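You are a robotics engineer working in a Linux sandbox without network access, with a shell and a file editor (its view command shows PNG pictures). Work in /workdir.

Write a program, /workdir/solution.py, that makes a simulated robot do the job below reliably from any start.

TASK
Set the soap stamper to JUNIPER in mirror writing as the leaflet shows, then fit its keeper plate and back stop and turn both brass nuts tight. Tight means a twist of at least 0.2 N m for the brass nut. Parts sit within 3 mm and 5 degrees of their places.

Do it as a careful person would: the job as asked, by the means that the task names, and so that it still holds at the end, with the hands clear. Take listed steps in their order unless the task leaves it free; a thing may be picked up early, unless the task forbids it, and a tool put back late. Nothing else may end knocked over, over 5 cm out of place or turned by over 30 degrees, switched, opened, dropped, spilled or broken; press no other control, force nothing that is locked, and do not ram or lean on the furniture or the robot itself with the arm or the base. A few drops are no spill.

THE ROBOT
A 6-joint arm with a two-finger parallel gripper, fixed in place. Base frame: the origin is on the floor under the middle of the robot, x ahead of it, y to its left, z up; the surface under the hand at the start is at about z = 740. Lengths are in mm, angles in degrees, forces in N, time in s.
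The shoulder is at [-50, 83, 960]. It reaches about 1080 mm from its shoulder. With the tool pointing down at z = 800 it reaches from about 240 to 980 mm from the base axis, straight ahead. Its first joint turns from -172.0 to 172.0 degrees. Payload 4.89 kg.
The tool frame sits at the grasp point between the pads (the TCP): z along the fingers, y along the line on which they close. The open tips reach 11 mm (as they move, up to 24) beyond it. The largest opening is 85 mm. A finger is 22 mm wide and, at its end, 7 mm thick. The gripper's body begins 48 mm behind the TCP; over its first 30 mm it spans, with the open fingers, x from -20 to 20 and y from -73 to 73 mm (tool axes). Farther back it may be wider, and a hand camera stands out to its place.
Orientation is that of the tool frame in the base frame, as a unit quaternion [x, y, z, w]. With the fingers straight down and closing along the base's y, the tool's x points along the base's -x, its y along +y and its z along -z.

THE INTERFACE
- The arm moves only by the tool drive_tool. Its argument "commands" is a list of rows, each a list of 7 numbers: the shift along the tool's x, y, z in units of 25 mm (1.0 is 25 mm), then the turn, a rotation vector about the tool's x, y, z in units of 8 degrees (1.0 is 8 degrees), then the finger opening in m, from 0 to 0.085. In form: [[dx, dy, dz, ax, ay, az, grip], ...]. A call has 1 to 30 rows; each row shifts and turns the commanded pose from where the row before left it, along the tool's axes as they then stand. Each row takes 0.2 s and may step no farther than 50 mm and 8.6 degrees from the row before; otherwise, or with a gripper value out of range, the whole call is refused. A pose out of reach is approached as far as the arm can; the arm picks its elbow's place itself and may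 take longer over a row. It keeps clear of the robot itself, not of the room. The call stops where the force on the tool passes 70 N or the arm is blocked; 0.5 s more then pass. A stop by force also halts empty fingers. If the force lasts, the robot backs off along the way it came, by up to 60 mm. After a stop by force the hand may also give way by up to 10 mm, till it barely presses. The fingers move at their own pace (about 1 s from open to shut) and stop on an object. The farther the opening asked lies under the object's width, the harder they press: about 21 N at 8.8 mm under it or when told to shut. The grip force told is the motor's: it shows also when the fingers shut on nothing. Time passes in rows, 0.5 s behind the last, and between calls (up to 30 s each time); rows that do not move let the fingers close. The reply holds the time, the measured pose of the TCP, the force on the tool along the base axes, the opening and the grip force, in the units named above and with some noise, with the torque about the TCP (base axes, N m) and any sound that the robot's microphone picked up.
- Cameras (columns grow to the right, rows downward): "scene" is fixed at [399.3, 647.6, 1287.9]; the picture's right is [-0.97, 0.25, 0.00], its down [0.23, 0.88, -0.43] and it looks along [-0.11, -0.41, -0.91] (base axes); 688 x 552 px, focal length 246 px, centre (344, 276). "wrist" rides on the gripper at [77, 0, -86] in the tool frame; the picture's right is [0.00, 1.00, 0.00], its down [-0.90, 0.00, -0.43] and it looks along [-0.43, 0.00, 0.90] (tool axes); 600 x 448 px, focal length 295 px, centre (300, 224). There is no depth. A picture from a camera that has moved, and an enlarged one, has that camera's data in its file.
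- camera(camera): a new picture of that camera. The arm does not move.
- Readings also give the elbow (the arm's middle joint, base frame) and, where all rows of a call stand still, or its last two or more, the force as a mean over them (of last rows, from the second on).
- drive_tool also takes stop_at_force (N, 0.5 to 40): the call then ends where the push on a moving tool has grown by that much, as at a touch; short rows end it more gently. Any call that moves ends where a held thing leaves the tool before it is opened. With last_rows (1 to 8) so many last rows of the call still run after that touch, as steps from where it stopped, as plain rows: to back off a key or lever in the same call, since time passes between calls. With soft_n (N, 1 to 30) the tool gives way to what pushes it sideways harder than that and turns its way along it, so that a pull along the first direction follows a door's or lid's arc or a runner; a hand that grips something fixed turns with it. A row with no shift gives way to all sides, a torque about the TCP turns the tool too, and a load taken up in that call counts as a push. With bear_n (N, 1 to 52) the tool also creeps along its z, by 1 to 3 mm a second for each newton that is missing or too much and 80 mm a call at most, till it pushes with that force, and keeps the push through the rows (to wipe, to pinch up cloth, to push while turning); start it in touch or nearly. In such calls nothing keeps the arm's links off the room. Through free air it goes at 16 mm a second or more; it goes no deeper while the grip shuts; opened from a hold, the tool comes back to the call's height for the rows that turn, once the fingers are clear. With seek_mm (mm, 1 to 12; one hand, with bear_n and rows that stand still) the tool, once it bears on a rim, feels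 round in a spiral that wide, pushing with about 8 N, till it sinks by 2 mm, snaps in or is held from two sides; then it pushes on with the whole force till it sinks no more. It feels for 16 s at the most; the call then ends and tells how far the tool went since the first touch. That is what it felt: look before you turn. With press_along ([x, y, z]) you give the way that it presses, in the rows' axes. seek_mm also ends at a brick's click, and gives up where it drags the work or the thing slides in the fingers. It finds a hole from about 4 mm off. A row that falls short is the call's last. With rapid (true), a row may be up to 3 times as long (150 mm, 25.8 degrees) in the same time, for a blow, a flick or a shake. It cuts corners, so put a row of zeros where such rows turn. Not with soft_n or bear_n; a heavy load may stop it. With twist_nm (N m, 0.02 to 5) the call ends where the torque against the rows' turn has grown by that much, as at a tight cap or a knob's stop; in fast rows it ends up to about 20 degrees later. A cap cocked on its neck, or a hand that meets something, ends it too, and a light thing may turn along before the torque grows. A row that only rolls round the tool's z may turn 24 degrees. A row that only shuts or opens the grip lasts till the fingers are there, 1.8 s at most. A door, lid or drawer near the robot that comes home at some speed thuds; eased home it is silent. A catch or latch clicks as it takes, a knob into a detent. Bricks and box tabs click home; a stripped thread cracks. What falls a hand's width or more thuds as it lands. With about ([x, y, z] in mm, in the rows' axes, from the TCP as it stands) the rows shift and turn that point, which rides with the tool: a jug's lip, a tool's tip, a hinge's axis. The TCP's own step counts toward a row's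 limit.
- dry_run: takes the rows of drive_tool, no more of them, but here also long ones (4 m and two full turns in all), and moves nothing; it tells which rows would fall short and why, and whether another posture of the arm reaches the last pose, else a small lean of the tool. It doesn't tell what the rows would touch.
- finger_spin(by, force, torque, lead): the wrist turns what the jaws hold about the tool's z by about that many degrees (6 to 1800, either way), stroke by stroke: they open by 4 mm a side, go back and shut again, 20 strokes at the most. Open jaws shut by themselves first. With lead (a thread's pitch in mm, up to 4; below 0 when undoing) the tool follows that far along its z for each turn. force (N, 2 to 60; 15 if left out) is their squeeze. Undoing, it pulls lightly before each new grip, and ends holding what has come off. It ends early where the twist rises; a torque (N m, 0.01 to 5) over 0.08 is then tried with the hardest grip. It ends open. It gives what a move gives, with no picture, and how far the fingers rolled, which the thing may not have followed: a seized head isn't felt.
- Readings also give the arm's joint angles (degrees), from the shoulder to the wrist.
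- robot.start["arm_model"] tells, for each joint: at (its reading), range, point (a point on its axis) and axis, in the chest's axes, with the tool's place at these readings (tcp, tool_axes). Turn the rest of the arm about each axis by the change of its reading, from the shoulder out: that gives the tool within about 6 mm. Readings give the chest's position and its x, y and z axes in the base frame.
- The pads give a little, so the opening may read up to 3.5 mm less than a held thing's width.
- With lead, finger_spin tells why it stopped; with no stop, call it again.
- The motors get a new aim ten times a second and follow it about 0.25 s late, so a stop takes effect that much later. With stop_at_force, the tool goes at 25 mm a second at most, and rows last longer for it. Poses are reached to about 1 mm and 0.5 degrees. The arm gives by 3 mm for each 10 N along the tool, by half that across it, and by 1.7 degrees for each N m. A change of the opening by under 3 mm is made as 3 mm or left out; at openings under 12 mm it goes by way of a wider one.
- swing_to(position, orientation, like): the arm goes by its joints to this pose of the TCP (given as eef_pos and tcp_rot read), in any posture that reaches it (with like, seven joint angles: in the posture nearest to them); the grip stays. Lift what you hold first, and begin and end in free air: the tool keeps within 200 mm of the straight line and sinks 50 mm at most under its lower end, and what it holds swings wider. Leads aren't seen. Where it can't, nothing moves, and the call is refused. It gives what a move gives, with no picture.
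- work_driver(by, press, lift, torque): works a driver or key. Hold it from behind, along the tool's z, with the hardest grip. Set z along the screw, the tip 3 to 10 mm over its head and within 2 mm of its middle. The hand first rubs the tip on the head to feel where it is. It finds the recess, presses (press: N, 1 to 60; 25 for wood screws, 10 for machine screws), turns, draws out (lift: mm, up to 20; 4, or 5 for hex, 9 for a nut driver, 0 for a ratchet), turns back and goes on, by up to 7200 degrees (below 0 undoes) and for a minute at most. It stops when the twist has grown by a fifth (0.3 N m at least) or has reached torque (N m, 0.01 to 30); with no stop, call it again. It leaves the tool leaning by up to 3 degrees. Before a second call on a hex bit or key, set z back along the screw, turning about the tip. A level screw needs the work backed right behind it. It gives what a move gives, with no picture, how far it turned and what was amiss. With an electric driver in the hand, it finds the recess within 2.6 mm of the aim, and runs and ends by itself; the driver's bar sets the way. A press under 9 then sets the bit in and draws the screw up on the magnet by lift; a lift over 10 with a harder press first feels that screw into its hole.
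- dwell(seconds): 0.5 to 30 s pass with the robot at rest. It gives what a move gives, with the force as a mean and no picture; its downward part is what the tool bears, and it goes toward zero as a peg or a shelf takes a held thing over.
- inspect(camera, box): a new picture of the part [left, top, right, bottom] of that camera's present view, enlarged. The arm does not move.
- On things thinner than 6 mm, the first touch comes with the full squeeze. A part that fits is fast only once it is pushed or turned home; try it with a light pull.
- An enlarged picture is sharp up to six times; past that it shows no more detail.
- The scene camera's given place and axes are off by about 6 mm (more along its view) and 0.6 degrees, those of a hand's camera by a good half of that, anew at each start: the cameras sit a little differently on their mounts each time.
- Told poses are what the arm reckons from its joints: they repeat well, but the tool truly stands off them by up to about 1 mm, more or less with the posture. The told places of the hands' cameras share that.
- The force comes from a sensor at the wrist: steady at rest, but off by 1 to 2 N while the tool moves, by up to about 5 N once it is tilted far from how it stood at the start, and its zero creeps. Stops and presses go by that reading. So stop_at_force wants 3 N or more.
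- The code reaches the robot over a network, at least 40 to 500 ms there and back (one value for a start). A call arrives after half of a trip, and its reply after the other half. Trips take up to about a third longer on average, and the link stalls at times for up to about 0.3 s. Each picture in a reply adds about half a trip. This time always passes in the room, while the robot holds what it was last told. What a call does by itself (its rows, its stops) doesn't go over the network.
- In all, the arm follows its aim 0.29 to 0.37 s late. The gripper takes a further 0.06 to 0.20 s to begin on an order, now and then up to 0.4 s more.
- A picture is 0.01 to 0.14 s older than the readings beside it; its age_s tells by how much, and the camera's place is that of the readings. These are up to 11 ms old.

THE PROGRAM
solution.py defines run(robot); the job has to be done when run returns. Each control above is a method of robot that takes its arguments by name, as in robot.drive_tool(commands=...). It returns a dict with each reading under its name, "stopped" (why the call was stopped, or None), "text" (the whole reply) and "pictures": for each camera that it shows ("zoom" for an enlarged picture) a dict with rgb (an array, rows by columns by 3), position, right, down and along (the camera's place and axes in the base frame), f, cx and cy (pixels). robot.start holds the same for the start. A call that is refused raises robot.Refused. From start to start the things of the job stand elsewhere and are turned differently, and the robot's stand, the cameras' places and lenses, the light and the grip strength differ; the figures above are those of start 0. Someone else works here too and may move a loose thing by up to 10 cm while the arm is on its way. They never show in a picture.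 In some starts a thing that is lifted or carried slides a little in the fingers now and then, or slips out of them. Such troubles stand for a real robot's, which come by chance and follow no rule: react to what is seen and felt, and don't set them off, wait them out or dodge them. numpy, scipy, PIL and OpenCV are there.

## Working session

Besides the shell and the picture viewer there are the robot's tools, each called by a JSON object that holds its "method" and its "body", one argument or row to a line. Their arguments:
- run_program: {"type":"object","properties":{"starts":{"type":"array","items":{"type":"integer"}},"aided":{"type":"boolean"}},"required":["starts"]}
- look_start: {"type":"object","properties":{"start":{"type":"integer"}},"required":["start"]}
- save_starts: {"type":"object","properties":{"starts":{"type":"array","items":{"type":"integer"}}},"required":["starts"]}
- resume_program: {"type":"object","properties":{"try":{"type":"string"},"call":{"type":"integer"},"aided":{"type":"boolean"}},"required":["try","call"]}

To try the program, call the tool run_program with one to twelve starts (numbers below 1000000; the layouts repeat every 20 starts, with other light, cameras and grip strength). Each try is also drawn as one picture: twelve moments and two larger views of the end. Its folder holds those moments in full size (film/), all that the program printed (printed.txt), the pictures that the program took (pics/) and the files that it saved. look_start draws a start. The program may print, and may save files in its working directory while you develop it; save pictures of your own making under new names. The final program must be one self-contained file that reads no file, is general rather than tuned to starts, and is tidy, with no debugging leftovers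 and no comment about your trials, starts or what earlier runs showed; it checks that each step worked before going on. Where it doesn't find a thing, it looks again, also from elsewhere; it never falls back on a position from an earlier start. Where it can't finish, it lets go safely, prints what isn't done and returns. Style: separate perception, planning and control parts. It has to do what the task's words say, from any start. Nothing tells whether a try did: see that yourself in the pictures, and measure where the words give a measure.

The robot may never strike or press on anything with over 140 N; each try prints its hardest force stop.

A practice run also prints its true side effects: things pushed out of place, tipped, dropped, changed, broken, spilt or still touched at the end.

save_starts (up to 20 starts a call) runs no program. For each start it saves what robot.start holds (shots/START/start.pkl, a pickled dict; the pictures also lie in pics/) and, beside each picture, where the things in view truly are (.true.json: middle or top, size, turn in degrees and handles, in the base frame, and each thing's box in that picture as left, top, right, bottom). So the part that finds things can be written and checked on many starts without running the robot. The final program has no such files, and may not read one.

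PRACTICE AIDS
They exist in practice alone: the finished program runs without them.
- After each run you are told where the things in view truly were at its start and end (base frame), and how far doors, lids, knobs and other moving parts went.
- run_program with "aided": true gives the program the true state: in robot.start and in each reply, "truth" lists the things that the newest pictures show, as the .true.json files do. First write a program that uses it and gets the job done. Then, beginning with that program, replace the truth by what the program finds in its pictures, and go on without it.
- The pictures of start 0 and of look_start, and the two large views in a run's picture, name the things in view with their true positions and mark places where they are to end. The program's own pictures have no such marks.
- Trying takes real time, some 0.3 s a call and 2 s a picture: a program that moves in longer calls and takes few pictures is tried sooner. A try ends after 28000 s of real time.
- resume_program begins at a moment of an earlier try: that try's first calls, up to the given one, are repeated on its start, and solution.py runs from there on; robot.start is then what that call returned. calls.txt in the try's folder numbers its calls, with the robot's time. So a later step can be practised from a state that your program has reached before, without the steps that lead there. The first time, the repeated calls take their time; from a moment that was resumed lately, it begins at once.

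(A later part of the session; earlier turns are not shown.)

View /workdir/runs/032_start270/film.png

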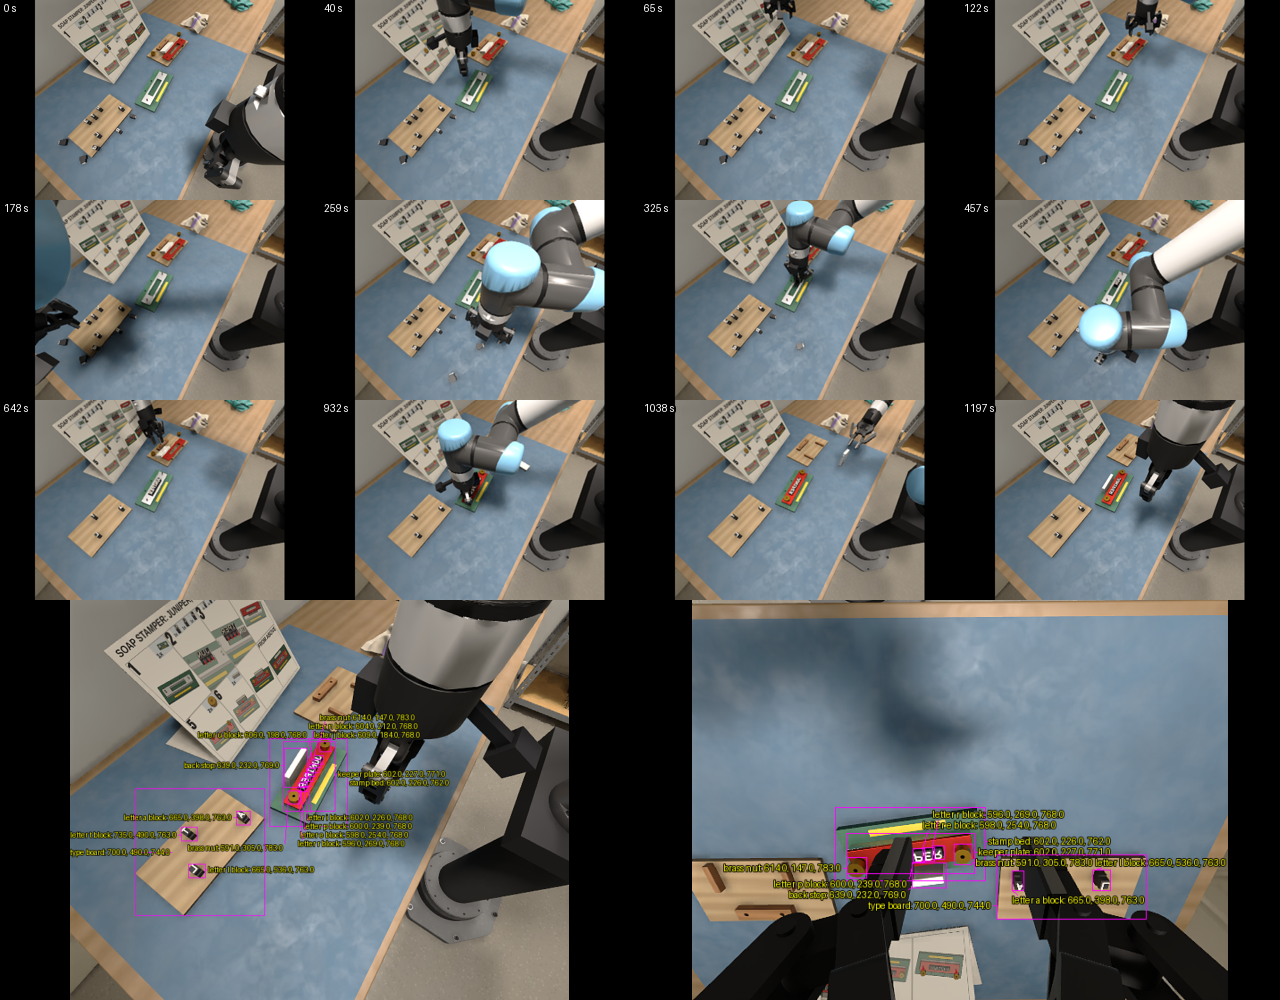

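```bash
cd /workdir; grep -n "^TIGHT\|^SNUG" solution.py; grep -n "def twist_to" -A16 solution.py; cmp solution.py runs/032_start270/solution.py && cmp solution.py dev/final_032.py && echo same; grep -n -i "open(\|pickle\|truth\|debug\|INJECT\|FAULTS\|imwrite\|np.load" solution.py; grep -n "^import\|^from" solution.py; grep -h -c "slipped" runs/032_start2*/printed.txt | tr '\n' ' '
```

```text
1992:SNUG = 0.08                     # N m at which a nut has met something
1993:TIGHT = (0.32, 0.26, 0.23, 0.21)    # N m; the lower ones for fingers that slip before the higher
1608:    def twist_to(self, torque):
1609-        """Turn a nut on by a quarter turn at most, with the hardest grip; returns whether it then holds a torque."""
1610-        self.spin(90, torque=torque, force=45)
1611-        return "torque asked" in (self.stopped or "")
1612-
1613-    def fingers(self, opening):
1614-        self.opening = float(np.clip(opening, 0, 85))
1615-        self.drive(self.still(1))
1616-
1617-
1618-class Eyes:
1619-    """Takes the wrist camera's pictures."""
1620-
1621-    def __init__(self, robot, arm):
1622-        self.robot, self.arm = robot, arm
1623-        self.first = robot.start["pictures"]["wrist"]
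1624-        self.mount = Mount(inverse(arm.pose) @ camera_pose(self.first))
same
7:import collections
8:import functools
9:import itertools
10:import math
12:import cv2
13:import numpy as np
14:from scipy import ndimage
15:from scipy.spatial.transform import Rotation
0 0 0 1 0 0 0 0 2 0 0 
```

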